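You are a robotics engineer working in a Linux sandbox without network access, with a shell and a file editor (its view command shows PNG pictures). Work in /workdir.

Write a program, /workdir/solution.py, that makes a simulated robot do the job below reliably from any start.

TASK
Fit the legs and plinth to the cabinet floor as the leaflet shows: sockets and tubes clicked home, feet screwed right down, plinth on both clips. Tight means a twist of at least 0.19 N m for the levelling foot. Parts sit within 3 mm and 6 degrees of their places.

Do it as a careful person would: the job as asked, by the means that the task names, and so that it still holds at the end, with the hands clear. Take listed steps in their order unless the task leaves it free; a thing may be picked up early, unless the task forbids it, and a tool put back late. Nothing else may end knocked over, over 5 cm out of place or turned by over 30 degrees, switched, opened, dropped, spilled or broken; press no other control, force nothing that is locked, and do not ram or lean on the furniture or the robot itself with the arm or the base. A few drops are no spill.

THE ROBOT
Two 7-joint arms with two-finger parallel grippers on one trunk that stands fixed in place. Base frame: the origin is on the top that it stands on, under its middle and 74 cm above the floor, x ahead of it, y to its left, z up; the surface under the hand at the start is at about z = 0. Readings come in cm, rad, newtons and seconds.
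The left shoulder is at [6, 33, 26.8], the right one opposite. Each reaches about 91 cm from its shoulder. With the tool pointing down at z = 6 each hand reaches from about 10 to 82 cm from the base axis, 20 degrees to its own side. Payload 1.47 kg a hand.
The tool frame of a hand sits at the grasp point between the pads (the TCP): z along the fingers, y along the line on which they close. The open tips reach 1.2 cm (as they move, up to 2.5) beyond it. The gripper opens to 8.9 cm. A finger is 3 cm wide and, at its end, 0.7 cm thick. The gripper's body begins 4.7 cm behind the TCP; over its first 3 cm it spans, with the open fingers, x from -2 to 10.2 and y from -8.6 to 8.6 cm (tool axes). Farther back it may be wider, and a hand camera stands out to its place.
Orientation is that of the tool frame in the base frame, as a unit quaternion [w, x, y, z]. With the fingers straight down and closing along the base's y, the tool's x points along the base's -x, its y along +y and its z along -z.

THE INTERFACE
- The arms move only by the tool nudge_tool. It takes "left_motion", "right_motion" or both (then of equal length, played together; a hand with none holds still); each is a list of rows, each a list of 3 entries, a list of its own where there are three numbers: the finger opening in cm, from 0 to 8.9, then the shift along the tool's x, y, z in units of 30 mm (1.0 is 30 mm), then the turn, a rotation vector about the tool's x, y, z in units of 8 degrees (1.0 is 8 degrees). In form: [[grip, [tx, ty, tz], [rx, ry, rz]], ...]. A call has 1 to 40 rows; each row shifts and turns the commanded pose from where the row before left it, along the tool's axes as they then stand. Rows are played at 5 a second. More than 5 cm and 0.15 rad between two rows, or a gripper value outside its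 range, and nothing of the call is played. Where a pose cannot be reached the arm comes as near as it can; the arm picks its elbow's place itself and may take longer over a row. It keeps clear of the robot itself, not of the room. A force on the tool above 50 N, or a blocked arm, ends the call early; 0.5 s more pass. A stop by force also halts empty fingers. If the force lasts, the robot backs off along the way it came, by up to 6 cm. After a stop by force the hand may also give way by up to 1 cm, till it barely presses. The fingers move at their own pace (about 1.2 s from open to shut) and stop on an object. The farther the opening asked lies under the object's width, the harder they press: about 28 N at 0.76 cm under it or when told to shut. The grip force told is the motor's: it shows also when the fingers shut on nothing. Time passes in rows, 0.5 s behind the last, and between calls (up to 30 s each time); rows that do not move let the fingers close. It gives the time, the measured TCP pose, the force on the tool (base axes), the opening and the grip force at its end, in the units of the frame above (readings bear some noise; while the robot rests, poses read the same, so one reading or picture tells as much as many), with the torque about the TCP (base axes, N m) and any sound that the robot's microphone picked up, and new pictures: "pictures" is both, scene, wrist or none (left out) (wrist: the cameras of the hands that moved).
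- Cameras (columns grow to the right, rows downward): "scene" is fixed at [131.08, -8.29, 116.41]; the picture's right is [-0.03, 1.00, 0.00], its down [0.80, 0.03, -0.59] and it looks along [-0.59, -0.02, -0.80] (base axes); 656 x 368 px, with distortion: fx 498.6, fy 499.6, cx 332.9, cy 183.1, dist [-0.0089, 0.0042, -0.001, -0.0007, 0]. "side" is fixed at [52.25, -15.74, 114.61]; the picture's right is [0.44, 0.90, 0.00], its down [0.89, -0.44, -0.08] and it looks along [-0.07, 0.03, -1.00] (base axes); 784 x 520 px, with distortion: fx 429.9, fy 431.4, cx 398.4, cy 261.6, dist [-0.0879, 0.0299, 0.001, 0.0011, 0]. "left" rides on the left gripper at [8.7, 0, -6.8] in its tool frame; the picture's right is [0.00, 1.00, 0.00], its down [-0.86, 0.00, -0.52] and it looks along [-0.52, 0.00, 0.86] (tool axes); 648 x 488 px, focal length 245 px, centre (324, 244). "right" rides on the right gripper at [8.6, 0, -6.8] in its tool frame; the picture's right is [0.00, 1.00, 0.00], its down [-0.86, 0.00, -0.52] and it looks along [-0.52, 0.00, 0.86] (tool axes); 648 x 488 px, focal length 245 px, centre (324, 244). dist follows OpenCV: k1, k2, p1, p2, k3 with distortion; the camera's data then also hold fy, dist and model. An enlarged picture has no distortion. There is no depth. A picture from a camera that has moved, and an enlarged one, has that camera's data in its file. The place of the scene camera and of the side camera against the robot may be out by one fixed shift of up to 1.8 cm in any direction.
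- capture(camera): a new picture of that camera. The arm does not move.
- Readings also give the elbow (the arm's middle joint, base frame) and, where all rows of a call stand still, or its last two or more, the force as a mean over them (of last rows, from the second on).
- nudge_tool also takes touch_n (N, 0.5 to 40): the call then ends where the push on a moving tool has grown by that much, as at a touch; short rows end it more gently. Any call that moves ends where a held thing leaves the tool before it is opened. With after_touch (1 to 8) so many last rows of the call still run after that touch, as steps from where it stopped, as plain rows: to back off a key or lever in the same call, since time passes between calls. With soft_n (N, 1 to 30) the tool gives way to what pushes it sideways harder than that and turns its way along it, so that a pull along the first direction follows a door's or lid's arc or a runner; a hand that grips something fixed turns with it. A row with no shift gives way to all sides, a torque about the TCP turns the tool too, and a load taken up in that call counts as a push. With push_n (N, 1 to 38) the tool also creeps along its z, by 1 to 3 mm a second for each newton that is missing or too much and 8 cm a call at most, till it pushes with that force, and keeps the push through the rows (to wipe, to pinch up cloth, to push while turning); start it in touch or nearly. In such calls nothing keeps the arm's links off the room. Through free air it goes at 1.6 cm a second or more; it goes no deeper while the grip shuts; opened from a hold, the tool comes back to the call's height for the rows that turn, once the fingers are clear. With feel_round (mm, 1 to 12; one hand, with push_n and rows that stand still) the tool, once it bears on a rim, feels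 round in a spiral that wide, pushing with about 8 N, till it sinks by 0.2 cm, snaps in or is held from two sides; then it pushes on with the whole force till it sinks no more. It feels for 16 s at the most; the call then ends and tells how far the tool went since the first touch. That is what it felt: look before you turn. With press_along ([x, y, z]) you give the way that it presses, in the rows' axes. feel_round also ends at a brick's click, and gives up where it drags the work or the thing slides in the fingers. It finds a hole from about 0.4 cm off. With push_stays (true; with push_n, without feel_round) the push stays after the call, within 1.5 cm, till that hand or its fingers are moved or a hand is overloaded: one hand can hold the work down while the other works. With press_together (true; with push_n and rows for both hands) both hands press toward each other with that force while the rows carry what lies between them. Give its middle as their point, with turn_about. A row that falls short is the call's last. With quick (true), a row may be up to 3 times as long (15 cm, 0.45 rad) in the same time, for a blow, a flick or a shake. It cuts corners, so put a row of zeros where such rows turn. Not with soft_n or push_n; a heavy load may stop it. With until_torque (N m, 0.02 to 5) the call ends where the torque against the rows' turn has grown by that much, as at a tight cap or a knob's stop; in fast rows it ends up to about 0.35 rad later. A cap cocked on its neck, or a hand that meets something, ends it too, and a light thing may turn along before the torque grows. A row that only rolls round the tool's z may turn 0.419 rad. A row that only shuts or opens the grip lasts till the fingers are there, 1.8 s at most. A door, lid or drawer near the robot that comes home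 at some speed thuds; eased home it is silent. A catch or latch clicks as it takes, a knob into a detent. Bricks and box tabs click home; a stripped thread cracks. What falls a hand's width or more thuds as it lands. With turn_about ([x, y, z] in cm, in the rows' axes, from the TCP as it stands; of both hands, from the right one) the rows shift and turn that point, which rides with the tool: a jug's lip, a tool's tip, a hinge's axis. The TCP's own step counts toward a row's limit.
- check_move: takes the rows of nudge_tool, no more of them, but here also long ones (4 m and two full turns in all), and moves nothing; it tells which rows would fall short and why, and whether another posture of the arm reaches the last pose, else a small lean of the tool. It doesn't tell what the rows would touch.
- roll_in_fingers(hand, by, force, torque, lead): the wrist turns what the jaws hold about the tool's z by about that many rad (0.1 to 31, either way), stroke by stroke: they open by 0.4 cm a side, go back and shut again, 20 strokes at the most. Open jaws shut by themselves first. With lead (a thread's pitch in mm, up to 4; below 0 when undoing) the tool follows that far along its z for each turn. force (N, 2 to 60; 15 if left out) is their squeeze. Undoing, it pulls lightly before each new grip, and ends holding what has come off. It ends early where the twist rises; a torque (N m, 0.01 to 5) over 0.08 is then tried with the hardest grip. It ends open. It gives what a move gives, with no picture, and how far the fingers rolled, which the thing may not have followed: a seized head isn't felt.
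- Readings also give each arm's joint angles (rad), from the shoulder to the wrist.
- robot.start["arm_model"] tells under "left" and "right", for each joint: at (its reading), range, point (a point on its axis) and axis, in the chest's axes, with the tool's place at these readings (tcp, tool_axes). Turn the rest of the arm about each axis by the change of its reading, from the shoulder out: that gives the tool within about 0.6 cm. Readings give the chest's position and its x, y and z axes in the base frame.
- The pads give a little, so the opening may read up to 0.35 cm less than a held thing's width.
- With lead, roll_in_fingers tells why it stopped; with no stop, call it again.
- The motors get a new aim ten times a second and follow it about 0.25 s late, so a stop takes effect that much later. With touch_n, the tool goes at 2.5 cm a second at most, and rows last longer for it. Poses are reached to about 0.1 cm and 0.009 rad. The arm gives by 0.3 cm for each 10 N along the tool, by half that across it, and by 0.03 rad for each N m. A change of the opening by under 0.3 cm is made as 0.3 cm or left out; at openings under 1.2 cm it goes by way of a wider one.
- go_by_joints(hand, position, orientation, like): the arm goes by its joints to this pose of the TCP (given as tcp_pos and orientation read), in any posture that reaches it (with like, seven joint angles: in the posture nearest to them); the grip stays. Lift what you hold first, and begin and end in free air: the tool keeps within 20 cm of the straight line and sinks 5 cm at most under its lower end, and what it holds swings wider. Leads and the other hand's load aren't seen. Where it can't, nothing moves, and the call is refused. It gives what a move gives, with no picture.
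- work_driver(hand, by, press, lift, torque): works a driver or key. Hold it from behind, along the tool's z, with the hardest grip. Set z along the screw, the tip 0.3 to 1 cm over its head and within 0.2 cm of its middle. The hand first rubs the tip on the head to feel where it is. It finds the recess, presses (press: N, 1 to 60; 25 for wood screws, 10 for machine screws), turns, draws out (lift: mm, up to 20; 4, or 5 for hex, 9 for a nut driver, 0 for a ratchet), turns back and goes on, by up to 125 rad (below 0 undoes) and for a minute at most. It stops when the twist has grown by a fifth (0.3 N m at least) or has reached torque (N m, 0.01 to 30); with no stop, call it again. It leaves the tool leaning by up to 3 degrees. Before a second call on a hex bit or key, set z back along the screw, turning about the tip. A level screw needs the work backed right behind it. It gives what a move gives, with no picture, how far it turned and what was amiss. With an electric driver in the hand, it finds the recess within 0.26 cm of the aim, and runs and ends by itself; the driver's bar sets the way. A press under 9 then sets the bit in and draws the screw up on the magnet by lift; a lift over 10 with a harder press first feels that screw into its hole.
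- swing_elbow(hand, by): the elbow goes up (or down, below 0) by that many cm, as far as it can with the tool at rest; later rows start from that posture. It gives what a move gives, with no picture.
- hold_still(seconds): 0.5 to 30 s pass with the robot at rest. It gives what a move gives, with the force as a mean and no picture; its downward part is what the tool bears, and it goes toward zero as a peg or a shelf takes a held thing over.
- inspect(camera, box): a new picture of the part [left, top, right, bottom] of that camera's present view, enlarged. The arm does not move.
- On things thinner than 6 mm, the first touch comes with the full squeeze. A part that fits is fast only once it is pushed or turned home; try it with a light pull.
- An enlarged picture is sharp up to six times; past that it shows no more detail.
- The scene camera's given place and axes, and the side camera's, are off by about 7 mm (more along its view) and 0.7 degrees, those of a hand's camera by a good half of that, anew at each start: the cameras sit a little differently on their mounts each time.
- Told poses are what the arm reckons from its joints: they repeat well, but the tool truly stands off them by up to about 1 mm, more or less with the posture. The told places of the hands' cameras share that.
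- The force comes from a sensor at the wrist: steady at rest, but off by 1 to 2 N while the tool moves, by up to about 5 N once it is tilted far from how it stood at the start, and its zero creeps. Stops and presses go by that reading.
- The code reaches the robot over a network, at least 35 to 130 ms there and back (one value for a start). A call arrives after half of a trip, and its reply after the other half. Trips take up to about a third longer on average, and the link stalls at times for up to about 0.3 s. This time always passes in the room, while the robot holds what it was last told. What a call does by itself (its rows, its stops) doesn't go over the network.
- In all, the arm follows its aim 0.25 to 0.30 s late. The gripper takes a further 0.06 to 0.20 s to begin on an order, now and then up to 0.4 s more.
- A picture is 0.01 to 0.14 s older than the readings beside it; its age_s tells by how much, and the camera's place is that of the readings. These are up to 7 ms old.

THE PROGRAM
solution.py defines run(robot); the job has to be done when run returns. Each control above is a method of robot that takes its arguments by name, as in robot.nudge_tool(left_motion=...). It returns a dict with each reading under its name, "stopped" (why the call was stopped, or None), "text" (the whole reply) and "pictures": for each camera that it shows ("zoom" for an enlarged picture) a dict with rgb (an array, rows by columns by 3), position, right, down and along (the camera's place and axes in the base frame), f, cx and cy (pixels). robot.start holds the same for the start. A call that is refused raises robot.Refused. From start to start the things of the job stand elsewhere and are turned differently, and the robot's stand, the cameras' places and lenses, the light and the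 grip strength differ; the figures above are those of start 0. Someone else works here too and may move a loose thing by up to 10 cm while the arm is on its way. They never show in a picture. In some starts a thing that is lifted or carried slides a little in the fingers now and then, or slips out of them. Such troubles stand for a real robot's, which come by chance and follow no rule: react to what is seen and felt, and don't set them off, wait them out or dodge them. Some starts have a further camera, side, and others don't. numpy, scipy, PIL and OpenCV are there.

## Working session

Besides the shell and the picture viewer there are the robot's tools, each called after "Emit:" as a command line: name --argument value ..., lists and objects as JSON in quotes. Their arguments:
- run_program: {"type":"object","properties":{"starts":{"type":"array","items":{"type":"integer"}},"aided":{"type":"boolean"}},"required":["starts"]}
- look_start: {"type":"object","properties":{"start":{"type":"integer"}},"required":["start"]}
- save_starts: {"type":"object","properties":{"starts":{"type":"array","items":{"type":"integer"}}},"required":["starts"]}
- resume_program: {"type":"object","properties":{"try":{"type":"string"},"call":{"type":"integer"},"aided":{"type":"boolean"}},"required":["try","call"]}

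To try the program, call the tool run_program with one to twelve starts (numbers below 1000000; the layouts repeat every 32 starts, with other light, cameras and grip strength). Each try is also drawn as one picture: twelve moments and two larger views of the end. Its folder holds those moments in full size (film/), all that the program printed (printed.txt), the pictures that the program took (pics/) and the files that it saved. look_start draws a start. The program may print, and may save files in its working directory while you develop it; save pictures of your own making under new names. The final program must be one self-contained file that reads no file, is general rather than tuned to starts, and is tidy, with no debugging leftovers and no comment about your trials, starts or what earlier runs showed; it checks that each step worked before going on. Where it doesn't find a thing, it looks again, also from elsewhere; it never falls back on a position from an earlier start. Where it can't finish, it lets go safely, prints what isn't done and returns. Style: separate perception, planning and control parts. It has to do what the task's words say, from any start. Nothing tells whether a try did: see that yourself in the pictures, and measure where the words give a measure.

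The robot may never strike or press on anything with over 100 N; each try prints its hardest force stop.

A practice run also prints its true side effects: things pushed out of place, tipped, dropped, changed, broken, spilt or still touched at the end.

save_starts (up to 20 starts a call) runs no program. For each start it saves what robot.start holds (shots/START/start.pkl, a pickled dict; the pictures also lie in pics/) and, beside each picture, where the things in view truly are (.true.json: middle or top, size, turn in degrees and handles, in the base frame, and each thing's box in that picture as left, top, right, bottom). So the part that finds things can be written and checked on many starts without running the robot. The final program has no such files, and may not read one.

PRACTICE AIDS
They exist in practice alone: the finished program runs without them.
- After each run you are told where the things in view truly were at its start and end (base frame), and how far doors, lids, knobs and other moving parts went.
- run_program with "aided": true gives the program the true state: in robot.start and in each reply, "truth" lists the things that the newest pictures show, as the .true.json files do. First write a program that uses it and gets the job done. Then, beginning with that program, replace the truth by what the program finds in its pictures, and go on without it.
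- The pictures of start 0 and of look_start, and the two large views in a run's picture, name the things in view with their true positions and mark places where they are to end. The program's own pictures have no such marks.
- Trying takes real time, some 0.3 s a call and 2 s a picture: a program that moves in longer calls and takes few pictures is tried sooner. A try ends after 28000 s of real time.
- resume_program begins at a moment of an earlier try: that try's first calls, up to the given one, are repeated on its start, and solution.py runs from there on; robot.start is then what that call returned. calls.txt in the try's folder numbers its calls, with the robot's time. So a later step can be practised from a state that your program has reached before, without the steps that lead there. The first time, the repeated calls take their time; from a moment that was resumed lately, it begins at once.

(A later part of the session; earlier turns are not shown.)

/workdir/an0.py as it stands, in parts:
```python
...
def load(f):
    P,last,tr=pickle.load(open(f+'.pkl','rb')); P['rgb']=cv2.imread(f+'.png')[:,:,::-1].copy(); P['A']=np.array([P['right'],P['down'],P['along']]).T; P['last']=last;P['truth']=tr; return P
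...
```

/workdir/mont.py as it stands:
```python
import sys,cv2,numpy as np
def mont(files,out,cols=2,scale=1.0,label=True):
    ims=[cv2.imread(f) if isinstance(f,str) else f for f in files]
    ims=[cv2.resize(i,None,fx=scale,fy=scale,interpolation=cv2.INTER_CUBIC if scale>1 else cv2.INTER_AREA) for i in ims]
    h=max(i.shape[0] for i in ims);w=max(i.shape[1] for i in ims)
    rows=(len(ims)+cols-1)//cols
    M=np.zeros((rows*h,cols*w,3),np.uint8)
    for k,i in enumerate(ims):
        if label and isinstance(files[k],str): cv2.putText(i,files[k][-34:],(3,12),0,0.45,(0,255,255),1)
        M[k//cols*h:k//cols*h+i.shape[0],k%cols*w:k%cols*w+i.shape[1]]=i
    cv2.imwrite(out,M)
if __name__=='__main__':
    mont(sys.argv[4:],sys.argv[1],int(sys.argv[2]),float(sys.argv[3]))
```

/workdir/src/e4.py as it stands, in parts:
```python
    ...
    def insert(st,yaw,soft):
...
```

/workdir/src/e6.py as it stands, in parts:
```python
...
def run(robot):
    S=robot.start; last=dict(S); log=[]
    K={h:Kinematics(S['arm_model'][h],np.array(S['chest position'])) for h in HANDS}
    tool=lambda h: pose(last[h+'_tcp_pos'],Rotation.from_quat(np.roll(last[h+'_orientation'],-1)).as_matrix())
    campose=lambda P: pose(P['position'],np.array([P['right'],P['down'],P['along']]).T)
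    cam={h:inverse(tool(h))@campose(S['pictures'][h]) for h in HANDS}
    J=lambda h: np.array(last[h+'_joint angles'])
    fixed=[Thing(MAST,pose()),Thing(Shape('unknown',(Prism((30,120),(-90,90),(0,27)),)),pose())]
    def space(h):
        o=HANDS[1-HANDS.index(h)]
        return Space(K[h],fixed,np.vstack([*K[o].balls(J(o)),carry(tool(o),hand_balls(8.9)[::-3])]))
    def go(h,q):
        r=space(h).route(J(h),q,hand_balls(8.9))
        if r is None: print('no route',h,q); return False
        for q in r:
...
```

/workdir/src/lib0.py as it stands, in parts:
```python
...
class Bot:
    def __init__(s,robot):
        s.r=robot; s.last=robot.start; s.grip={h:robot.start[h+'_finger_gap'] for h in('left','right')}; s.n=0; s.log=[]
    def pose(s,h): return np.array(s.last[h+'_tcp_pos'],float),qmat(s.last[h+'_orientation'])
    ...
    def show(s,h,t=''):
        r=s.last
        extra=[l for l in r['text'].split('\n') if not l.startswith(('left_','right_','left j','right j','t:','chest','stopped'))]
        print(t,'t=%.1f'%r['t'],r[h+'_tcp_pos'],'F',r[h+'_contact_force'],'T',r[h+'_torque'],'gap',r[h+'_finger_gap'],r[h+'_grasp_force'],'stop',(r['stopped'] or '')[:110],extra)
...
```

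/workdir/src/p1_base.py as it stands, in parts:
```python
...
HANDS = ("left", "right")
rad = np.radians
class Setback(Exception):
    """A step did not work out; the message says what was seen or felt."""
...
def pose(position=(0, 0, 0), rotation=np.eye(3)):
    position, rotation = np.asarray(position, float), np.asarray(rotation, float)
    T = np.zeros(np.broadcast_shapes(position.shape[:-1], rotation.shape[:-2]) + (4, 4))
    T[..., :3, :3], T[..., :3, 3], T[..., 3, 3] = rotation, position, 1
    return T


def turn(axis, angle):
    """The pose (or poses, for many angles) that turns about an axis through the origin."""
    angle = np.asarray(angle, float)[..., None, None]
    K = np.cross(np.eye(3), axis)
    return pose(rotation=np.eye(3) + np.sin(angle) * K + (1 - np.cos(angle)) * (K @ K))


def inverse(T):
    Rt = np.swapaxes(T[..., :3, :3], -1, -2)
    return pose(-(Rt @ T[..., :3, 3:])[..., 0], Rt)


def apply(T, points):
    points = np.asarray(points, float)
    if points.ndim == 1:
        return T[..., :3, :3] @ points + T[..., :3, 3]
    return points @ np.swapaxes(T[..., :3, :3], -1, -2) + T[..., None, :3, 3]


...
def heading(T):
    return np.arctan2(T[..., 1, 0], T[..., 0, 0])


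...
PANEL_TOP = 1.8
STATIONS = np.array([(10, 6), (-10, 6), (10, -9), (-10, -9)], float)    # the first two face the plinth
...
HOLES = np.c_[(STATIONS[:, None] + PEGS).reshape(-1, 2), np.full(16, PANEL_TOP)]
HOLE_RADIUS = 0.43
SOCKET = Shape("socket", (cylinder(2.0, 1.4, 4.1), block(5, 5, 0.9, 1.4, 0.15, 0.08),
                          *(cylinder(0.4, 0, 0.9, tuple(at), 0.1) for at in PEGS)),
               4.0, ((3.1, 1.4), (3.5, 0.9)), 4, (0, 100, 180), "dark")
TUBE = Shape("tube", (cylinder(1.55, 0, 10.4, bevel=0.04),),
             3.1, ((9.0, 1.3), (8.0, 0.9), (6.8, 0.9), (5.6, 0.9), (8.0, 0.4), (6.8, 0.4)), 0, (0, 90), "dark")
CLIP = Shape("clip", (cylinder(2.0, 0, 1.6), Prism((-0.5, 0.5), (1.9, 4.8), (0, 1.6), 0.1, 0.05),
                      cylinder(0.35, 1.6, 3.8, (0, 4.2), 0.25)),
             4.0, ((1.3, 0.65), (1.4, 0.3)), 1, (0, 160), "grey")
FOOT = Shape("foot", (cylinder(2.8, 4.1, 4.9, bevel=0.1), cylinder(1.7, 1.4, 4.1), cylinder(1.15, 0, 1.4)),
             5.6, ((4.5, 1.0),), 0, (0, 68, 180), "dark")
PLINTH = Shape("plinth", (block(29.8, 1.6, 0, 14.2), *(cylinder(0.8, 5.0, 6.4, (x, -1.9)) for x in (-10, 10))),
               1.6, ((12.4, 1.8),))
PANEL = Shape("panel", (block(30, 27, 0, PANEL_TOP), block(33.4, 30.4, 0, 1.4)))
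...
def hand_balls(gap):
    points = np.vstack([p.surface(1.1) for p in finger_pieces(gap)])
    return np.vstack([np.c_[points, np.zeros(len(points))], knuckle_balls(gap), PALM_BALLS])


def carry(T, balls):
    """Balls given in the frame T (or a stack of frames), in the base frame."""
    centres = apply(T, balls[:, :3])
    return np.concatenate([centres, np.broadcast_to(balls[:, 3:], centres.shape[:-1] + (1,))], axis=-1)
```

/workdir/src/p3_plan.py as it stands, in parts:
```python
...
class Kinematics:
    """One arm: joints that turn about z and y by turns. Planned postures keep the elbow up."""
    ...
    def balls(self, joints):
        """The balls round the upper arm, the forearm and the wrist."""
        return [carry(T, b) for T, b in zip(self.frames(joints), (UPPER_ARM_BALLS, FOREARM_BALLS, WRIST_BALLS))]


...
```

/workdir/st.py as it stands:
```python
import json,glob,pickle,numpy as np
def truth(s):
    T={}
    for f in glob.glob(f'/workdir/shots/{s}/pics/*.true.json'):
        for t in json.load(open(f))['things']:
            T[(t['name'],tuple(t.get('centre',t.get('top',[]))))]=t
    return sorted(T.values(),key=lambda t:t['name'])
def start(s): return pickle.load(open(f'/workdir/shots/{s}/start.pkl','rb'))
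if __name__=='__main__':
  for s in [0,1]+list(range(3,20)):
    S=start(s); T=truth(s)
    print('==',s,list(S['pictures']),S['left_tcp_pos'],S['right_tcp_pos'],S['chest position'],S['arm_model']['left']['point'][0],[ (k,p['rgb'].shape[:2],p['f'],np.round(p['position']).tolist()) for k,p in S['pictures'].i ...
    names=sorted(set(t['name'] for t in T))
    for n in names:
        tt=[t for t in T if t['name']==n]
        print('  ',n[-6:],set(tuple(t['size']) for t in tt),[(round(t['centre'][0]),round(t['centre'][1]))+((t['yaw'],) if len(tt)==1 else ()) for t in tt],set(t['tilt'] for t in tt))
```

View /workdir/tmp/m.png

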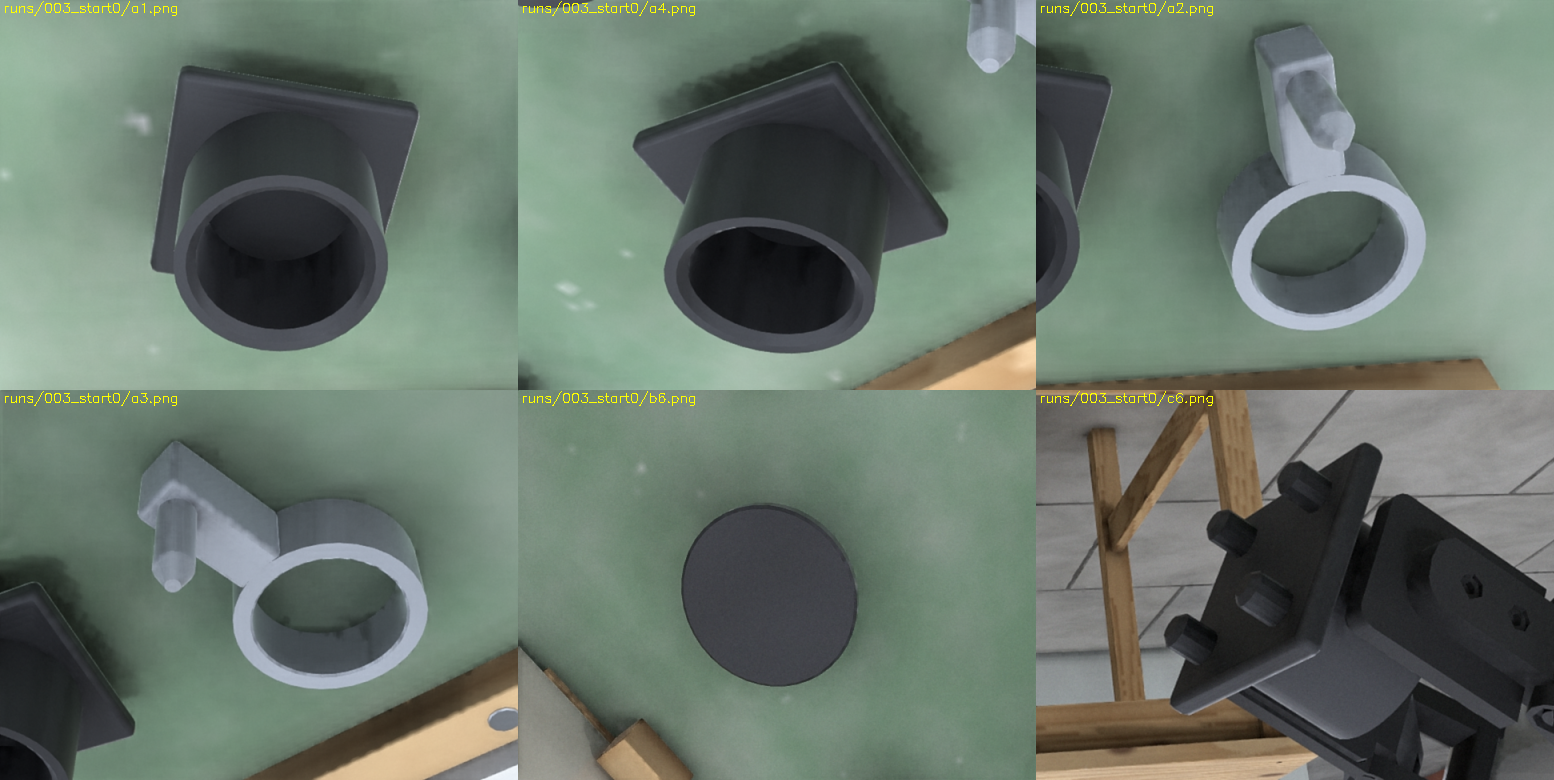

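View /workdir/tmp/m2.png

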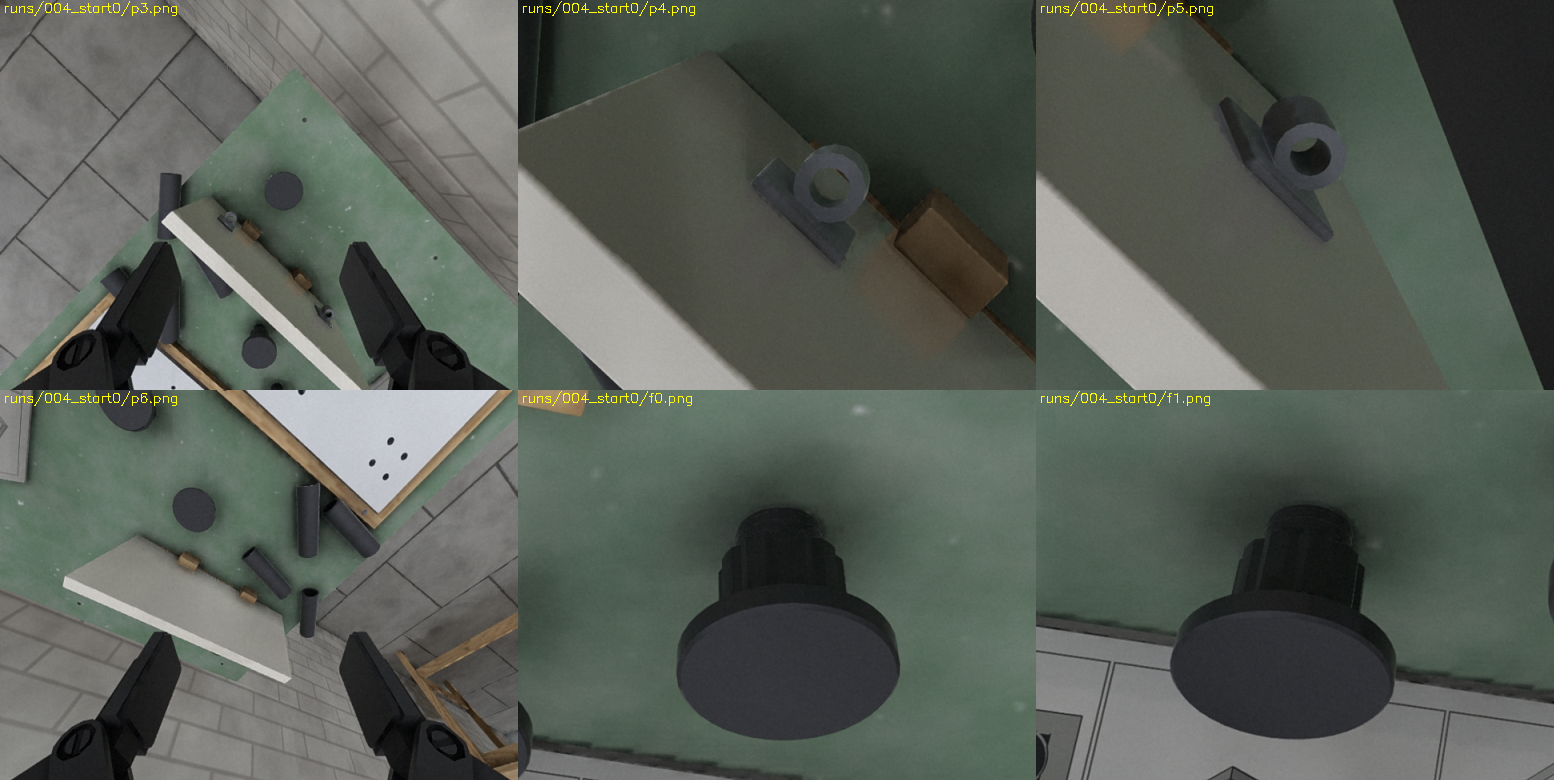

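View /workdir/start0/pics/000_side.png

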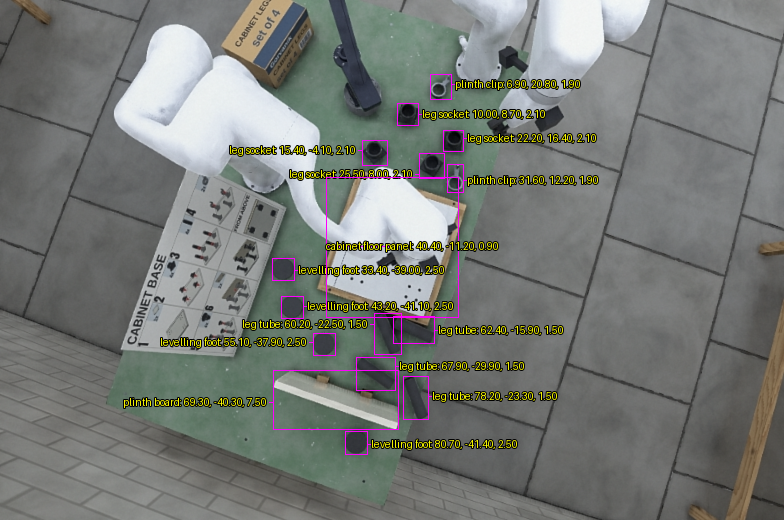

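```bash
cd /workdir && cat > tmp/v.py <<'E'
import pickle,sys,cv2,numpy as np
sys.path.insert(0,'.')
from mont import mont
exec(open('src/p1_base.py').read())
np.set_printoptions(precision=2,suppress=True,linewidth=170)
import st
for s in [0,1]+list(range(3,20)):
    S=st.start(s)
    o=[]
    for h in HANDS:
        P=S['pictures'][h]; T=pose(S[h+'_tcp_pos'],Rotation.from_quat(np.roll(S[h+'_orientation'],-1)).as_matrix())
        C=inverse(T)@pose(P['position'],np.array([P['right'],P['down'],P['along']]).T)
        o+=[C[:3,3],C[:3,2],round(P['f']),P['rgb'].shape[:2]]
    print(s,*o, S['left_tcp_pos'],S['right_tcp_pos'])
ims=[]
for s in (1,4,7,8,13,17):
    L=pickle.load(open(f'runs/008_start{s}/log.pkl','rb'))
    ims.append(L[0][2]['rgb'][:,:,::-1].copy())
mont(ims,'tmp/m.png',3,0.8)
E
python3 tmp/v.py
```

```text
0 [ 8.7  -0.04 -6.84] [-0.52 -0.    0.86] 245 (488, 648) [ 8.72 -0.04 -6.82] [-0.52 -0.    0.86] 245 (488, 648) [33.34, 20.52, 34.85] [45.62, -7.8, 24.0]
1 [ 8.7  -0.07 -6.85] [-0.52 -0.    0.86] 245 (488, 648) [ 8.71 -0.05 -6.8 ] [-0.52  0.    0.86] 245 (488, 648) [37.15, 27.62, 34.87] [49.48, -3.22, 27.98]
3 [ 8.71 -0.03 -6.81] [-0.52 -0.    0.86] 245 (488, 648) [ 8.7  -0.02 -6.8 ] [-0.52 -0.    0.86] 245 (488, 648) [37.2, 46.8, 33.65] [38.4, 7.51, 33.87]
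4 [ 8.7  -0.08 -6.82] [-0.52 -0.    0.86] 245 (488, 648) [ 8.74 -0.03 -6.82] [-0.52  0.    0.86] 245 (488, 648) [42.27, 32.65, 25.3] [38.59, -6.68, 34.86]
5 [ 8.69 -0.05 -6.84] [-0.52 -0.    0.86] 245 (488, 648) [ 8.75 -0.02 -6.81] [-0.52  0.    0.86] 245 (488, 648) [40.8, 21.87, 26.22] [38.49, -7.3, 33.48]
6 [ 8.7  -0.04 -6.81] [-0.52 -0.    0.86] 245 (488, 648) [ 8.74 -0.03 -6.82] [-0.52 -0.    0.86] 245 (488, 648) [44.17, 46.7, 28.38] [46.25, 1.38, 33.36]
7 [ 8.68 -0.05 -6.86] [-0.52  0.    0.86] 245 (488, 648) [ 8.73 -0.07 -6.8 ] [-0.52  0.    0.86] 245 (488, 648) [23.8, 68.89, 34.52] [46.24, -2.49, 25.7]
8 [ 8.68 -0.03 -6.85] [-0.52  0.    0.86] 245 (488, 648) [ 8.73 -0.04 -6.79] [-0.52  0.    0.86] 245 (488, 648) [36.31, 39.88, 32.89] [53.6, -52.89, 24.02]
9 [ 8.68 -0.05 -6.86] [-0.52  0.    0.86] 245 (488, 648) [ 8.72  0.   -6.81] [-0.52 -0.    0.86] 245 (488, 648) [40.76, 33.8, 34.51] [46.3, -0.75, 25.43]
10 [ 8.71 -0.06 -6.85] [-0.52  0.    0.86] 245 (488, 648) [ 8.73 -0.03 -6.78] [-0.52  0.    0.86] 245 (488, 648) [43.6, 46.98, 24.45] [53.1, -2.44, 24.85]
11 [ 8.69 -0.02 -6.84] [-0.52  0.    0.86] 245 (488, 648) [ 8.73 -0.02 -6.8 ] [-0.52  0.    0.86] 245 (488, 648) [23.08, 69.22, 27.78] [39.04, -3.03, 32.89]
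12 [ 8.69 -0.07 -6.85] [-0.52  0.    0.86] 245 (488, 648) [ 8.7  -0.02 -6.79] [-0.52  0.    0.86] 245 (488, 648) [35.87, 29.33, 34.91] [38.61, -6.2, 30.54]
13 [ 8.71 -0.06 -6.87] [-0.52 -0.    0.86] 245 (488, 648) [ 8.71 -0.02 -6.81] [-0.52 -0.    0.86] 245 (488, 648) [36.24, 28.83, 32.86] [50.8, -2.39, 33.65]
14 [ 8.69 -0.07 -6.84] [-0.52 -0.    0.86] 245 (488, 648) [ 8.71 -0.03 -6.81] [-0.52 -0.    0.86] 245 (488, 648) [35.94, 29.17, 33.04] [38.81, -5.54, 34.79]
15 [ 8.66 -0.07 -6.83] [-0.52  0.    0.86] 245 (488, 648) [ 8.7  -0.05 -6.83] [-0.52  0.    0.86] 245 (488, 648) [35.52, 37.39, 32.12] [53.96, 2.08, 25.25]
16 [ 8.7  -0.11 -6.86] [-0.52  0.    0.86] 245 (488, 648) [ 8.74 -0.01 -6.8 ] [-0.52  0.    0.86] 245 (488, 648) [38.37, 53.82, 28.9] [46.2, 3.13, 25.17]
17 [ 8.68 -0.06 -6.87] [-0.52 -0.    0.86] 245 (488, 648) [ 8.73 -0.02 -6.79] [-0.52 -0.    0.86] 245 (488, 648) [39.26, 24.47, 31.16] [46.11, -3.08, 31.07]
18 [ 8.69 -0.05 -6.82] [-0.52  0.    0.86] 245 (488, 648) [ 8.71 -0.03 -6.79] [-0.52  0.    0.86] 245 (488, 648) [43.66, 46.89, 26.38] [46.19, 2.45, 32.85]
19 [ 8.68 -0.06 -6.83] [-0.52 -0.    0.86] 245 (488, 648) [ 8.75 -0.03 -6.79] [-0.52 -0.    0.86] 245 (488, 648) [38.2, 26.18, 32.84] [38.15, -8.93, 34.24]
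```

View /workdir/tmp/m.png

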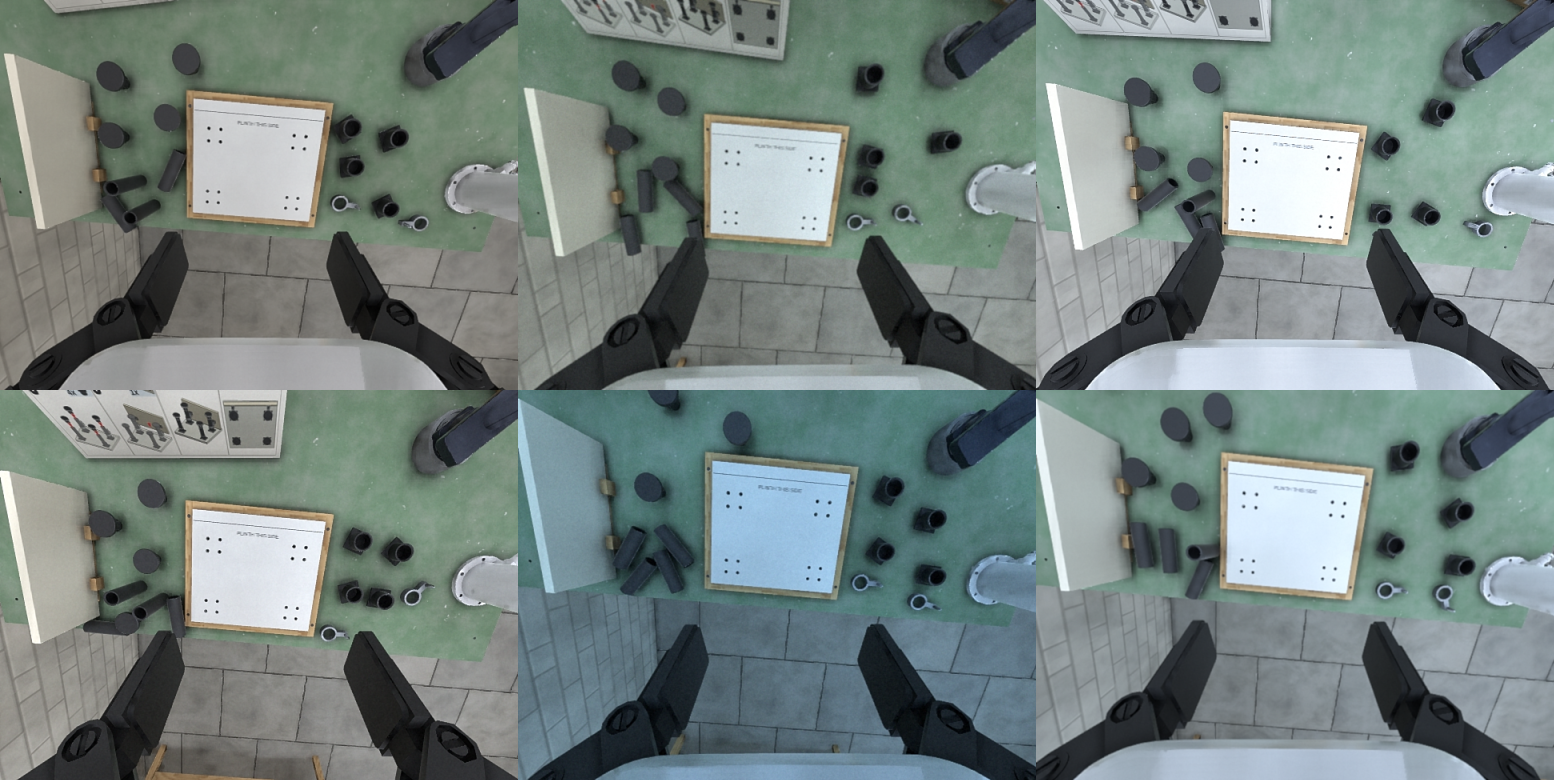

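```bash
cd /workdir && cat > src/p2a.py <<'E'


# ======================================================================================
# Perception
# ======================================================================================

@dataclass
class Camera:
    """What has been learnt about a hand's camera."""
    told: np.ndarray                                                # its told pose in the tool frame
    error: np.ndarray = field(default_factory=pose)                 # from the told pose to the true one
    white: np.ndarray = field(default_factory=lambda: np.full(3, 210.0))
    table: np.ndarray = field(default_factory=lambda: np.full(3, 120.0))


class View:
    """A picture from a hand's camera, with the place it was taken from."""

    def __init__(self, picture, camera, gap, arms):
        self.rgb, self.focal = picture["rgb"].astype(np.float32), picture["f"]
        self.middle = np.array([picture["cx"], picture["cy"]]) - 0.5
        self.told = pose(picture["position"], np.array([picture[k] for k in ("right", "down", "along")]).T)
        self.camera, self.gap, self.arms = camera, gap, arms
        self.size = np.array(self.rgb.shape[1::-1])

    @property
    def pose(self):
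        return self.told @ self.camera.error

    def project(self, points):
        """Pixels and depths of points."""
        local = apply(inverse(self.pose), points)
        depth = np.maximum(local[..., 2], 0.5)
        return local[..., :2] / depth[..., None] * self.focal + self.middle, depth

    def on_level(self, pixels, height):
        """The points at the given height that these pixels show."""
        T = self.pose
        rays = np.c_[(pixels - self.middle) / self.focal, np.ones(len(pixels))] @ T[:3, :3].T
        return T[:3, 3] + rays * (height - T[2, 3]) / np.minimum(rays[:, 2:], -1e-3)

    def colour_at(self, points):
        colours = sample(self.rgb, self.project(points)[0][None], np.nan)[0]
        return np.nanmedian(colours, axis=0) if np.isfinite(colours).any() else np.zeros(3)

    @cached_property
    def dots(self):
        """The pixels at the middles of hole-sized dark dots on a bright ground."""
        grey = cv2.GaussianBlur(self.rgb.mean(axis=2), (0, 0), 0.7)
        width = int(4 * HOLE_RADIUS * self.focal / self.pose[2, 3]) | 1
        ground = cv2.morphologyEx(grey, cv2.MORPH_CLOSE, np.ones((width, width)))
        ink = 1 - grey / (ground + 1)
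        labels, found = ndimage.label((ink > 0.22) & (ground > 0.6 * np.percentile(grey, 99)))[0], []
        for number, box in enumerate(ndimage.find_objects(labels), 1):
            rows, columns = np.nonzero(labels[box] == number)
            if len(rows) > 4:
                spots = self.on_level(np.c_[columns + box[1].start, rows + box[0].start], PANEL_TOP)
                radii = 2 * np.sqrt(np.abs(np.linalg.eigvalsh(np.cov(spots[:, :2].T))))
                if np.all(np.abs(radii / HOLE_RADIUS - 1.05) < 0.45) and radii[1] < 1.45 * radii[0]:
                    weights = np.minimum(ink[box][rows, columns], 0.4) - 0.22
                    found.append(self.project(np.average(spots, axis=0, weights=weights))[0])
        return np.reshape(found, (-1, 2))


def sample(image, pixels, outside=0.0):
    """Interpolated values of an image at a two-dimensional array of pixels."""
    return cv2.remap(image, pixels.astype(np.float32), None, cv2.INTER_LINEAR, borderValue=(outside,) * 4)


def grid(xs, ys, zs):
    return np.stack(np.meshgrid(xs, ys, zs), axis=-1).reshape(-1, 3)


def match_holes(view):
    """The panel's pose from its pattern of holes, with the holes seen and their pixels; or None."""
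    spots, holes = view.on_level(view.dots, PANEL_TOP)[:, :2] @ (1, 1j), HOLES[:, :2] @ (1, 1j)
    first, second = (n.ravel() for n in np.indices((len(spots),) * 2))
    guesses = []
    for a, b in ((0, 14), (5, 11), (2, 12), (7, 9), (0, 5), (11, 14)):
        spin = (spots[second] - spots[first]) / (holes[b] - holes[a])
        guesses += [(s, p - s * holes[a]) for s, p in zip(spin, spots[first]) if abs(abs(s) - 1) < 0.08]
    if not guesses:
        return None
    misses = [np.abs((s * holes + p)[:, None] - spots).min(axis=1) for s, p in guesses]
    spin, shift = guesses[int(np.argmin(np.minimum(misses, 0.6).sum(axis=1)))]

    def placed(spin, shift):
        return pose([shift.real, shift.imag, 0]) @ turn(Z, np.angle(spin))

    margin = grid(np.linspace(-12, 12, 25), [12.0, 12.6], [PANEL_TOP])      # wider on the plinth's side
    spin, shift = max((spin, shift), (-spin, shift + 2 * spin * holes.mean()),
                      key=lambda guess: view.colour_at(apply(placed(*guess), margin)).min())
    apart = np.abs((spin * holes + shift)[:, None] - spots)
    seen = apart.min(axis=1) < 0.6
    return (placed(spin, shift), HOLES[seen], view.dots[apart.argmin(axis=1)[seen]]) if seen.sum() >= 10 else None


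def calibrate(camera, views):
    """Find the camera's true mount and its colours from views of the panel; gives the panel's pose."""
    matches = [(view, *match) for view in views if (match := match_holes(view))]
    if len(matches) < 3:
        raise Setback("the holes of the cabinet floor were seen from too few sides")

    def unpack(p):
        camera.error = pose(p[:3], Rotation.from_rotvec(p[3:6]).as_matrix())
        return matches[0][1] @ pose([p[6], p[7], 0]) @ turn(Z, p[8])

    def misfit(p):
        panel = unpack(p)
        misses = [(view.on_level(pixels, PANEL_TOP + p[9]) - apply(panel, holes))[:, :2].ravel()
                  for view, _, holes, pixels in matches]
        return np.concatenate(misses + [0.05 * p[:3], 1.5 * p[9:]])

    result = least_squares(misfit, np.zeros(10), loss="soft_l1", f_scale=0.05)
    print("cal", len(matches), [len(m[2]) for m in matches], np.round(result.x[:3], 3), np.degrees(result.x[3:6]).round(2), result.x[9].round(3), np.sqrt(np.mean(result.fun ** 2)).round(4))  #DBG
    if np.median(np.abs(result.fun)) > 0.08:
        raise Setback("the views of the cabinet floor disagree")
    return unpack(result.x)
E
cat > dev.py <<'E'
import pickle,sys,time,glob,json,numpy as np,cv2
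from mont import mont
import st
for f in sorted(glob.glob('/workdir/src/p[1-4]*.py')): exec(compile(open(f).read(),f,'exec'))
np.set_printoptions(precision=2,suppress=True,linewidth=170)
def toolof(r,h): return pose(r[h+'_tcp_pos'],Rotation.from_quat(np.roll(r[h+'_orientation'],-1)).as_matrix())
def campose(P): return pose(P['position'],np.array([P['right'],P['down'],P['along']]).T)
def survey_log(s):
    S=st.start(s); K={h:Kinematics(S['arm_model'][h],np.array(S['chest position'])) for h in HANDS}
    cams={h:Camera(inverse(toolof(S,h))@campose(S['pictures'][h])) for h in HANDS}
    V=[]
    for h,tag,P,r in pickle.load(open(f'/workdir/runs/008_start{s}/log.pkl','rb')):
        o=HANDS[1-HANDS.index(h)]
        arms=np.vstack([*K[o].balls(r[o+'_joint angles']),carry(toolof(r,o),hand_balls(8.9)),K[h].balls(r[h+'_joint angles'])[0]])
        v=View(P,cams[h],r[h+'_finger_gap'],arms); v.hand,v.tag,v.r=h,tag,r; V.append(v)
    return cams,V,K
E
cat > tmp/v.py <<'E'
exec(open('dev.py').read())
for s in (1,4,7,8,13,17):
    cams,V,K=survey_log(s); t=time.time()
    m=match_holes(V[0]); print('==',s,len(V[0].dots),m and (m[0][:2,3],np.degrees(heading(m[0])),len(m[1])),[t['centre'] for t in st.truth(s) if 'panel' in t['name']])
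    for h in HANDS:
        for tag in ('cal','calz'):
            try:
                p=calibrate(cams[h],[v for v in V if v.hand==h and v.tag==tag]); print('   ',h,tag,p[:2,3],np.degrees(heading(p)).round(2))
            except Setback as e: print(e)
        print('  white',[int(v.colour_at(apply(p,grid([-5,0,5],[-5,0,4],[1.8])))[1]) for v in V if v.hand==h])
    print(time.time()-t)
E
PYTHONPATH=. python3 tmp/v.py
```

```text
Traceback (most recent call last):
  File "/workdir/tmp/v.py", line 1, in <module>
    exec(open('dev.py').read())
    ~~~~^^^^^^^^^^^^^^^^^^^^^^^
  File "<string>", line 1, in <module>
ModuleNotFoundError: No module named 'cv2'
```

```bash
cd /workdir && sed -i '1a sys.path.insert(0,"/workdir")' dev.py && python3 tmp/v.py
```

```text
== 1 21 (array([44.02, -7.64]), np.float64(135.2378439514039), 16) [[44.0, -7.6, 0.9]]
cal 4 [16, 16, 16, 16] [-0.04 -0.27 -0.07] [ 0.32 -0.01  0.01] 0.001 0.013
    left cal [43.99 -7.65] 134.85
cal 4 [16, 16, 16, 16] [-0.07 -0.28 -0.08] [ 0.29  0.02 -0.03] 0.007 0.0095
    left calz [44.   -7.64] 134.9
  white [219, 175, 227, 176, 226, 172, 209, 192, 206, 223, 218, 227]
cal 4 [16, 16, 16, 16] [-0.18 -0.02 -0.75] [-0.03  0.29 -0.75] -0.001 0.0194
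    right cal [44.02 -7.79] 136.14
cal 4 [16, 16, 16, 16] [-0.71  0.02 -0.74] [ 0.01  1.22 -1.94] -0.001 0.0169
    right calz [44.06 -7.81] 137.66
  white [203, 211, 174, 190, 166, 211, 178, 229, 178, 201, 216, 211, 218, 208, 218, 205, 0]
0.42761945724487305
== 4 21 (array([47.57, -3.76]), np.float64(135.61637767856152), 15) [[47.5, -4.1, 0.9]]
cal 4 [16, 16, 16, 16] [-0.3   0.48  0.69] [ 0.07  1.15 -1.26] 1.125 0.1543
    left cal [47.63 -4.16] 136.15
cal 4 [16, 16, 16, 16] [  0.49 -13.93  80.86] [-0.54  1.18  0.07] -0.039 8.7882
the views of the cabinet floor disagree
  white [0, 0, 0, 0, 0, 0, 0, 0, 0, 0, 0, 0]
cal 4 [14, 16, 16, 16] [ 0.33 -0.03  0.06] [ 0.27 -1.02  1.96] 0.001 0.0184
    right cal [47.54 -4.07] 133.19
cal 4 [16, 16, 16, 16] [ 0.12 -0.02  0.05] [ 0.28 -0.64  1.43] 0.0 0.0085
    right calz [47.54 -4.08] 133.86
  white [216, 226, 176, 218, 184, 225, 169, 226, 183, 0, 230, 231, 218, 222, 38, 232, 0]
0.6651451587677002
== 7 24 (array([47.35, -4.24]), np.float64(134.75749621650172), 15) [[47.5, -4.1, 0.9]]
cal 4 [16, 16, 16, 16] [0.51 0.02 0.34] [ 0.11 -0.63  1.2 ] 0.01 0.0187
    left cal [47.5  -4.14] 134.09
cal 4 [16, 16, 16, 16] [ 3.16 27.99 20.52] [   7.58  102.55 -148.51] 0.003 8.6902
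the views of the cabinet floor disagree
  white [216, 204, 251, 213, 227, 207, 222, 222, 185, 139, 159, 193]
cal 4 [16, 14, 16, 16] [-0.36  0.31 -0.34] [ 0.13  0.56 -1.12] -0.0 0.0155
    right cal [47.56 -4.15] 136.2
cal 4 [16, 16, 16, 16] [-0.48  0.31 -0.33] [ 0.12  0.78 -1.38] -0.0 0.011
    right calz [47.57 -4.15] 136.52
  white [253, 254, 216, 252, 240, 254, 246, 230, 218, 0, 241, 254, 254, 236, 55, 251, 255]
0.6927852630615234
== 8 23 (array([47.2 , -4.05]), np.float64(134.93711216505145), 16) []
cal 4 [16, 16, 16, 16] [-0.1  -0.04 -0.62] [ 0.09 -0.34  0.39] -0.005 0.0172
    left cal [47.42 -4.12] 134.58
cal 4 [16, 16, 16, 16] [ 2.7  27.77 18.14] [   5.19   98.34 -150.96] 0.011 8.6779
the views of the cabinet floor disagree
  white [212, 177, 195, 180, 211, 186, 212, 168, 175, 43, 154, 160]
cal 4 [16, 16, 16, 16] [ 0.86 -0.12  0.97] [-0.12 -2.03  2.44] -0.0 0.0227
    right cal [47.38 -4.09] 131.76
cal 4 [16, 16, 16, 16] [ 0.05 -0.13  0.95] [-0.12 -0.57  0.55] 0.0 0.0152
    right calz [47.43 -4.13] 134.16
  white [227, 230, 181, 220, 176, 216, 161, 226, 178, 0, 224, 231, 238, 206, 219, 220, 0]
0.8122203350067139
== 13 20 (array([ 40.06, -11.08]), np.float64(135.08100489129976), 16) [[40.4, -11.2, 0.9]]
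cal 4 [16, 16, 16, 16] [ 0.11 -0.22 -0.14] [-0.22 -0.49  0.76] 0.008 0.0209
    left cal [ 40.43 -11.23] 134.02
cal 4 [16, 16, 16, 16] [ 0.04 -0.33 -0.02] [-0.34 -0.38  0.56] 0.001 8.7958
    left calz [ 40.45 -11.24] 134.25
  white [204, 169, 190, 171, 192, 157, 194, 162, 194, 200]
cal 4 [16, 15, 16, 16] [-0.93  0.06  0.14] [-0.02  1.1  -1.47] 0.0 0.0176
    right cal [ 40.41 -11.24] 136.93
cal 4 [16, 16, 16, 16] [-0.29  0.05  0.15] [ 0.   -0.09  0.16] 0.0 0.0099
    right calz [ 40.38 -11.2 ] 134.9
  white [193, 203, 166, 184, 156, 183, 154, 185, 164, 0, 217, 214, 204, 197, 76, 210, 0]
0.3889925479888916
== 17 23 (array([ 40.49, -11.48]), np.float64(134.56604565261915), 16) [[40.4, -11.2, 0.9]]
cal 4 [16, 16, 16, 16] [0.07 0.07 1.11] [-0.03 -0.55  0.43] 0.032 0.0285
    left cal [ 40.44 -11.17] 134.43
cal 4 [16, 16, 16, 16] [ 0.1 -0.1  1.2] [-0.21 -0.65  0.66] 0.008 8.8007
    left calz [ 40.44 -11.17] 134.2
  white [250, 188, 230, 170, 239, 194, 227, 185, 239, 207]
cal 4 [16, 16, 16, 16] [11.29  2.95  2.04] [  0.02 -20.76  26.61] 0.0 0.065
    right cal [ 39.97 -10.27] 100.8
cal 4 [16, 16, 16, 16] [ 1.2   0.21 -0.1 ] [ 0.09 -1.39  1.53] -0.001 0.0363
    right calz [ 40.34 -11.05] 132.5
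  white [237, 254, 218, 254, 223, 254, 223, 255, 220, 0, 254, 254, 255, 254, 242, 254, 0]
0.44739794731140137
```

```bash
cd /workdir && python3 - <<'E'
s=open('src/p2a.py').read()
i=s.index('def match_holes')
s=s[:i]+'''def match_holes(view, about=0.0):
    """The panel's pose from its pattern of holes, with the holes seen and their pixels; or None.

    The pattern is the same after half a turn: the heading nearer to `about` is taken.
    """
    spots, holes = view.on_level(view.dots, PANEL_TOP)[:, :2] @ (1, 1j), HOLES[:, :2] @ (1, 1j)
    first, second = (n.ravel() for n in np.indices((len(spots),) * 2))
    guesses = []
    for a, b in ((0, 14), (5, 11), (2, 12), (7, 9), (0, 5), (11, 14)):
        spins = (spots[second] - spots[first]) / (holes[b] - holes[a])
        fit = (np.abs(np.abs(spins) - 1) < 0.08) & (np.cos(np.angle(spins) - about) >= 0)
        guesses += zip(spins[fit], spots[first[fit]] - spins[fit] * holes[a])
    if not guesses:
        return None
    misses = [np.abs((spin * holes + shift)[:, None] - spots) for spin, shift in guesses]
    best = np.argmin(np.minimum(np.min(misses, axis=2), 0.6).sum(axis=1))
    (spin, shift), seen = guesses[best], misses[best].min(axis=1) < 0.6
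    panel = pose([shift.real, shift.imag, 0]) @ turn(Z, np.angle(spin))
    return (panel, HOLES[seen], view.dots[misses[best].argmin(axis=1)[seen]]) if seen.sum() >= 10 else None


def calibrate(camera, views, about):
    """Find the camera's true mount and its colours from views of the panel; gives the panel's pose."""
    matches = [(view, *match) for view in views if (match := match_holes(view, about))]
    if len(matches) < 4:
        raise Setback("the holes of the cabinet floor were seen from too few sides")

    def unpack(p):
        camera.error = pose(p[:3], Rotation.from_rotvec(p[3:6]).as_matrix())
        return matches[0][1] @ pose([p[6], p[7], 0]) @ turn(Z, p[8])

    def misfit(p):
        panel = unpack(p)
        misses = [(view.on_level(pixels, PANEL_TOP) - apply(panel, holes))[:, :2].ravel() * min(view.focal / 600, 1)
                  for view, _, holes, pixels in matches]
        return np.concatenate(misses + [0.08 * p[:3], 6 * p[3:6]])

    result = least_squares(misfit, np.zeros(9), loss="soft_l1", f_scale=0.05)
    print("cal", len(matches), np.round(result.x[:3], 3), np.degrees(result.x[3:6]).round(2), np.sqrt(np.mean(result.fun ** 2)).round(4))  #DBG
    panel = unpack(result.x)
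    if np.median(np.abs(result.fun)) > 0.08:
        raise Setback("the views of the cabinet floor disagree")
    middle = apply(panel, grid(np.linspace(-6, 6, 7), np.linspace(-8, 4, 7), [PANEL_TOP]))
    whites = sorted((view.colour_at(middle) for view, *_ in matches), key=np.max)
    tone = np.mean(whites[:len(whites) // 3], axis=0)       # the brightest ones may be washed out
    camera.white = tone / tone.mean() * np.median(whites)
    return panel


def face_plinth_side(panel, views):
    """Turn the panel's pose so that y points to the plinth's side, where the margin is wider."""
    margin = grid(np.linspace(-12, 12, 25), [12.0, 12.6], [PANEL_TOP])
    flipped = panel @ pose([*2 * STATIONS.mean(axis=0), 0]) @ turn(Z, np.pi)

    def whiteness(T):
        return np.nanmedian([view.colour_at(apply(T, margin)).min() for view in views])

    return max(panel, flipped, key=whiteness)
'''
s=s.replace("else np.zeros(3)","else np.full(3, np.nan)")
open('src/p2a.py','w').write(s)
E
cat >> dev.py <<'E'
def calibrated(s):
    cams,V,K=survey_log(s); P={}
    for h in HANDS: P[h]=calibrate(cams[h],[v for v in V if v.hand==h],rad(135))
    return cams,V,K,P
NAMES={'leg socket':SOCKET,'leg tube':TUBE,'plinth clip':CLIP,'levelling foot':FOOT,'plinth board':PLINTH,'cabinet floor panel':PANEL}
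E
cat > tmp/v.py <<'E'
exec(open('dev.py').read())
ims=[]
for s in (1,4,7,8,13,17):
    cams,V,K,P=calibrated(s); print(s,[(p[:2,3],np.degrees(heading(p)).round(2)) for p in P.values()],[c.white for c in cams.values()])
    if s in(4,13,17):
      for v in [[v for v in V if v.tag=='sur'][k] for k in (4,)]+[[v for v in V if v.tag=='sur' and v.hand=='left'][0]]:
        l=np.log((cv2.GaussianBlur(v.rgb,(0,0),0.7)+4)/(v.camera.white+4)); L=l.mean(2); g=l[...,1]-(l[...,0]+l[...,2])/2
        c=lambda a,lo,hi: cv2.applyColorMap(np.clip((a-lo)/(hi-lo)*255,0,255).astype(np.uint8),cv2.COLORMAP_TURBO)[40:340,130:520]
        ims+=[c(np.exp(L),0,1),c(g,-.15,.35)]
mont(ims,'tmp/m.png',4,1)
for t in st.truth(1): print(t)
E
python3 tmp/v.py
```

```text
cal 9 [-0.11 -0.3  -0.07] [ 0.28  0.09 -0.11] 0.0084
cal 14 [ 0.24 -0.   -0.74] [-0.01 -0.44  0.2 ] 0.0162
1 [(array([44.  , -7.64]), np.float64(135.0)), (array([44.  , -7.76]), np.float64(134.95))] [array([195.81, 201.29, 207.51], dtype=float32), array([205.47, 206.6 , 208.15], dtype=float32)]
cal 9 [-0.12 -0.27  1.61] [-0.06  0.69 -0.3 ] 0.0441
cal 13 [-0.15  0.09  0.02] [ 0.41 -0.09  0.49] 0.021
4 [(array([47.61, -4.17]), np.float64(135.02)), (array([47.56, -4.11]), np.float64(134.98))] [array([171.89, 184.31, 194.79], dtype=float32), array([197.76, 211.78, 217.38], dtype=float32)]
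cal 10 [0.18 0.01 0.34] [ 0.11 -0.06  0.48] 0.0139
cal 13 [ 0.06  0.32 -0.35] [ 0.14 -0.17 -0.17] 0.0121
7 [(array([47.52, -4.16]), np.float64(134.99)), (array([47.54, -4.13]), np.float64(134.98))] [array([216.82, 223.52, 234.56], dtype=float32), array([230.2 , 244.04, 258.98], dtype=float32)]
cal 8 [-0.21 -0.05 -0.62] [ 0.08 -0.14  0.07] 0.0107
cal 13 [-0.27 -0.13  0.95] [-0.12 -0.   -0.07] 0.0142
8 [(array([47.43, -4.13]), np.float64(134.96)), (array([47.44, -4.15]), np.float64(134.99))] [array([180.39, 191.62, 196.13], dtype=float32), array([213.79, 218.22, 224.09], dtype=float32)]
cal 9 [-0.21 -0.19 -0.12] [-0.18  0.06  0.01] 0.0123
cal 13 [-0.32  0.06  0.13] [-0.   -0.04  0.05] 0.0099
13 [(array([ 40.46, -11.26]), np.float64(134.95)), (array([ 40.38, -11.21]), np.float64(135.03))] [array([157.31, 178.12, 200.4 ], dtype=float32), array([144.6 , 184.28, 216.65], dtype=float32)]
cal 9 [-0.11  0.02  1.13] [-0.07 -0.22 -0.09] 0.0148
cal 13 [ 0.3   0.07 -0.08] [-0.05  0.22 -0.54] 0.032
17 [(array([ 40.45, -11.18]), np.float64(135.08)), (array([ 40.36, -11.11]), np.float64(135.13))] [array([187.82, 207.24, 223.92], dtype=float32), array([221.11, 241.4 , 263.1 ], dtype=float32)]
{'name': 'cabinet floor panel', 'centre': [44.0, -7.6, 0.9], 'size': [30.0, 27.0, 1.8], 'yaw': 135.0, 'tilt': 0, 'foot_top_z': [0.0, 1.8], 'box': [7, 58, 237, 292]}
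{'name': 'leg socket', 'centre': [26.6, 7.9, 2.1], 'size': [5.0, 5.0, 4.1], 'yaw': -121.0, 'tilt': 0, 'foot_top_z': [0.0, 4.1], 'box': [154, 53, 206, 111]}
{'name': 'leg socket', 'centre': [25.7, 22.0, 2.1], 'size': [5.0, 5.0, 4.1], 'yaw': 78.0, 'tilt': 0, 'foot_top_z': [0.0, 4.1], 'box': [264, 49, 305, 101]}
{'name': 'leg socket', 'centre': [22.2, 0.2, 2.1], 'size': [5.0, 5.0, 4.1], 'yaw': -97.0, 'tilt': 0, 'foot_top_z': [0.0, 4.1], 'box': [75, 14, 138, 69]}
{'name': 'leg socket', 'centre': [15.4, 8.8, 2.1], 'size': [5.0, 5.0, 4.1], 'yaw': 72.0, 'tilt': 0, 'foot_top_z': [0.0, 4.1], 'box': [172, 0, 184, 5]}
{'name': 'leg tube', 'centre': [71.2, -16.6, 5.2], 'size': [3.1, 3.1, 10.4], 'yaw': 112.0, 'tilt': 0, 'foot_top_z': [0.0, 10.4], 'box': [93, 305, 143, 354]}
{'name': 'leg tube', 'centre': [79.1, -20.7, 1.5], 'size': [3.1, 3.1, 10.4], 'yaw': 60.0, 'tilt': 90, 'foot_top_z': [0.0, 3.1], 'box': [100, 327, 154, 347]}
{'name': 'leg tube', 'centre': [60.7, -19.7, 1.5], 'size': [3.1, 3.1, 10.4], 'yaw': 21.0, 'tilt': 90, 'foot_top_z': [0.0, 3.1], 'box': [67, 255, 123, 301]}
{'name': 'leg tube', 'centre': [69.1, -23.4, 5.2], 'size': [3.1, 3.1, 10.4], 'yaw': 144.0, 'tilt': 0, 'foot_top_z': [0.0, 10.4], 'box': [53, 299, 111, 347]}
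{'name': 'levelling foot', 'centre': [64.0, -33.1, 2.5], 'size': [5.6, 5.6, 4.9], 'yaw': -17.0, 'tilt': 0, 'foot_top_z': [0.0, 4.9], 'box': [9, 282, 54, 311]}
{'name': 'levelling foot', 'centre': [40.7, -32.9, 2.5], 'size': [5.6, 5.6, 4.9], 'yaw': -19.0, 'tilt': 0, 'foot_top_z': [0.0, 4.9]}
{'name': 'levelling foot', 'centre': [51.9, -27.7, 2.5], 'size': [5.6, 5.6, 4.9], 'yaw': -60.0, 'tilt': 0, 'foot_top_z': [0.0, 4.9], 'box': [0, 233, 47, 264]}
{'name': 'levelling foot', 'centre': [54.9, -40.9, 2.5], 'size': [5.6, 5.6, 4.9], 'yaw': 118.0, 'tilt': 0, 'foot_top_z': [0.0, 4.9]}
{'name': 'plinth board', 'centre': [72.8, -36.7, 7.5], 'size': [29.8, 3.5, 14.2], 'yaw': 45.0, 'tilt': 0, 'foot_top_z': [0.4, 14.6], 'box': [0, 287, 118, 402]}
{'name': 'plinth clip', 'centre': [33.0, 15.0, 1.9], 'size': [4.0, 6.8, 3.8], 'yaw': 40.0, 'tilt': 0, 'foot_top_z': [0.0, 3.8], 'box': [221, 115, 261, 156]}
{'name': 'plinth clip', 'centre': [22.2, 31.1, 1.9], 'size': [4.0, 6.8, 3.8], 'yaw': -130.0, 'tilt': 0, 'foot_top_z': [0.0, 3.8], 'box': [332, 10, 377, 72]}
```

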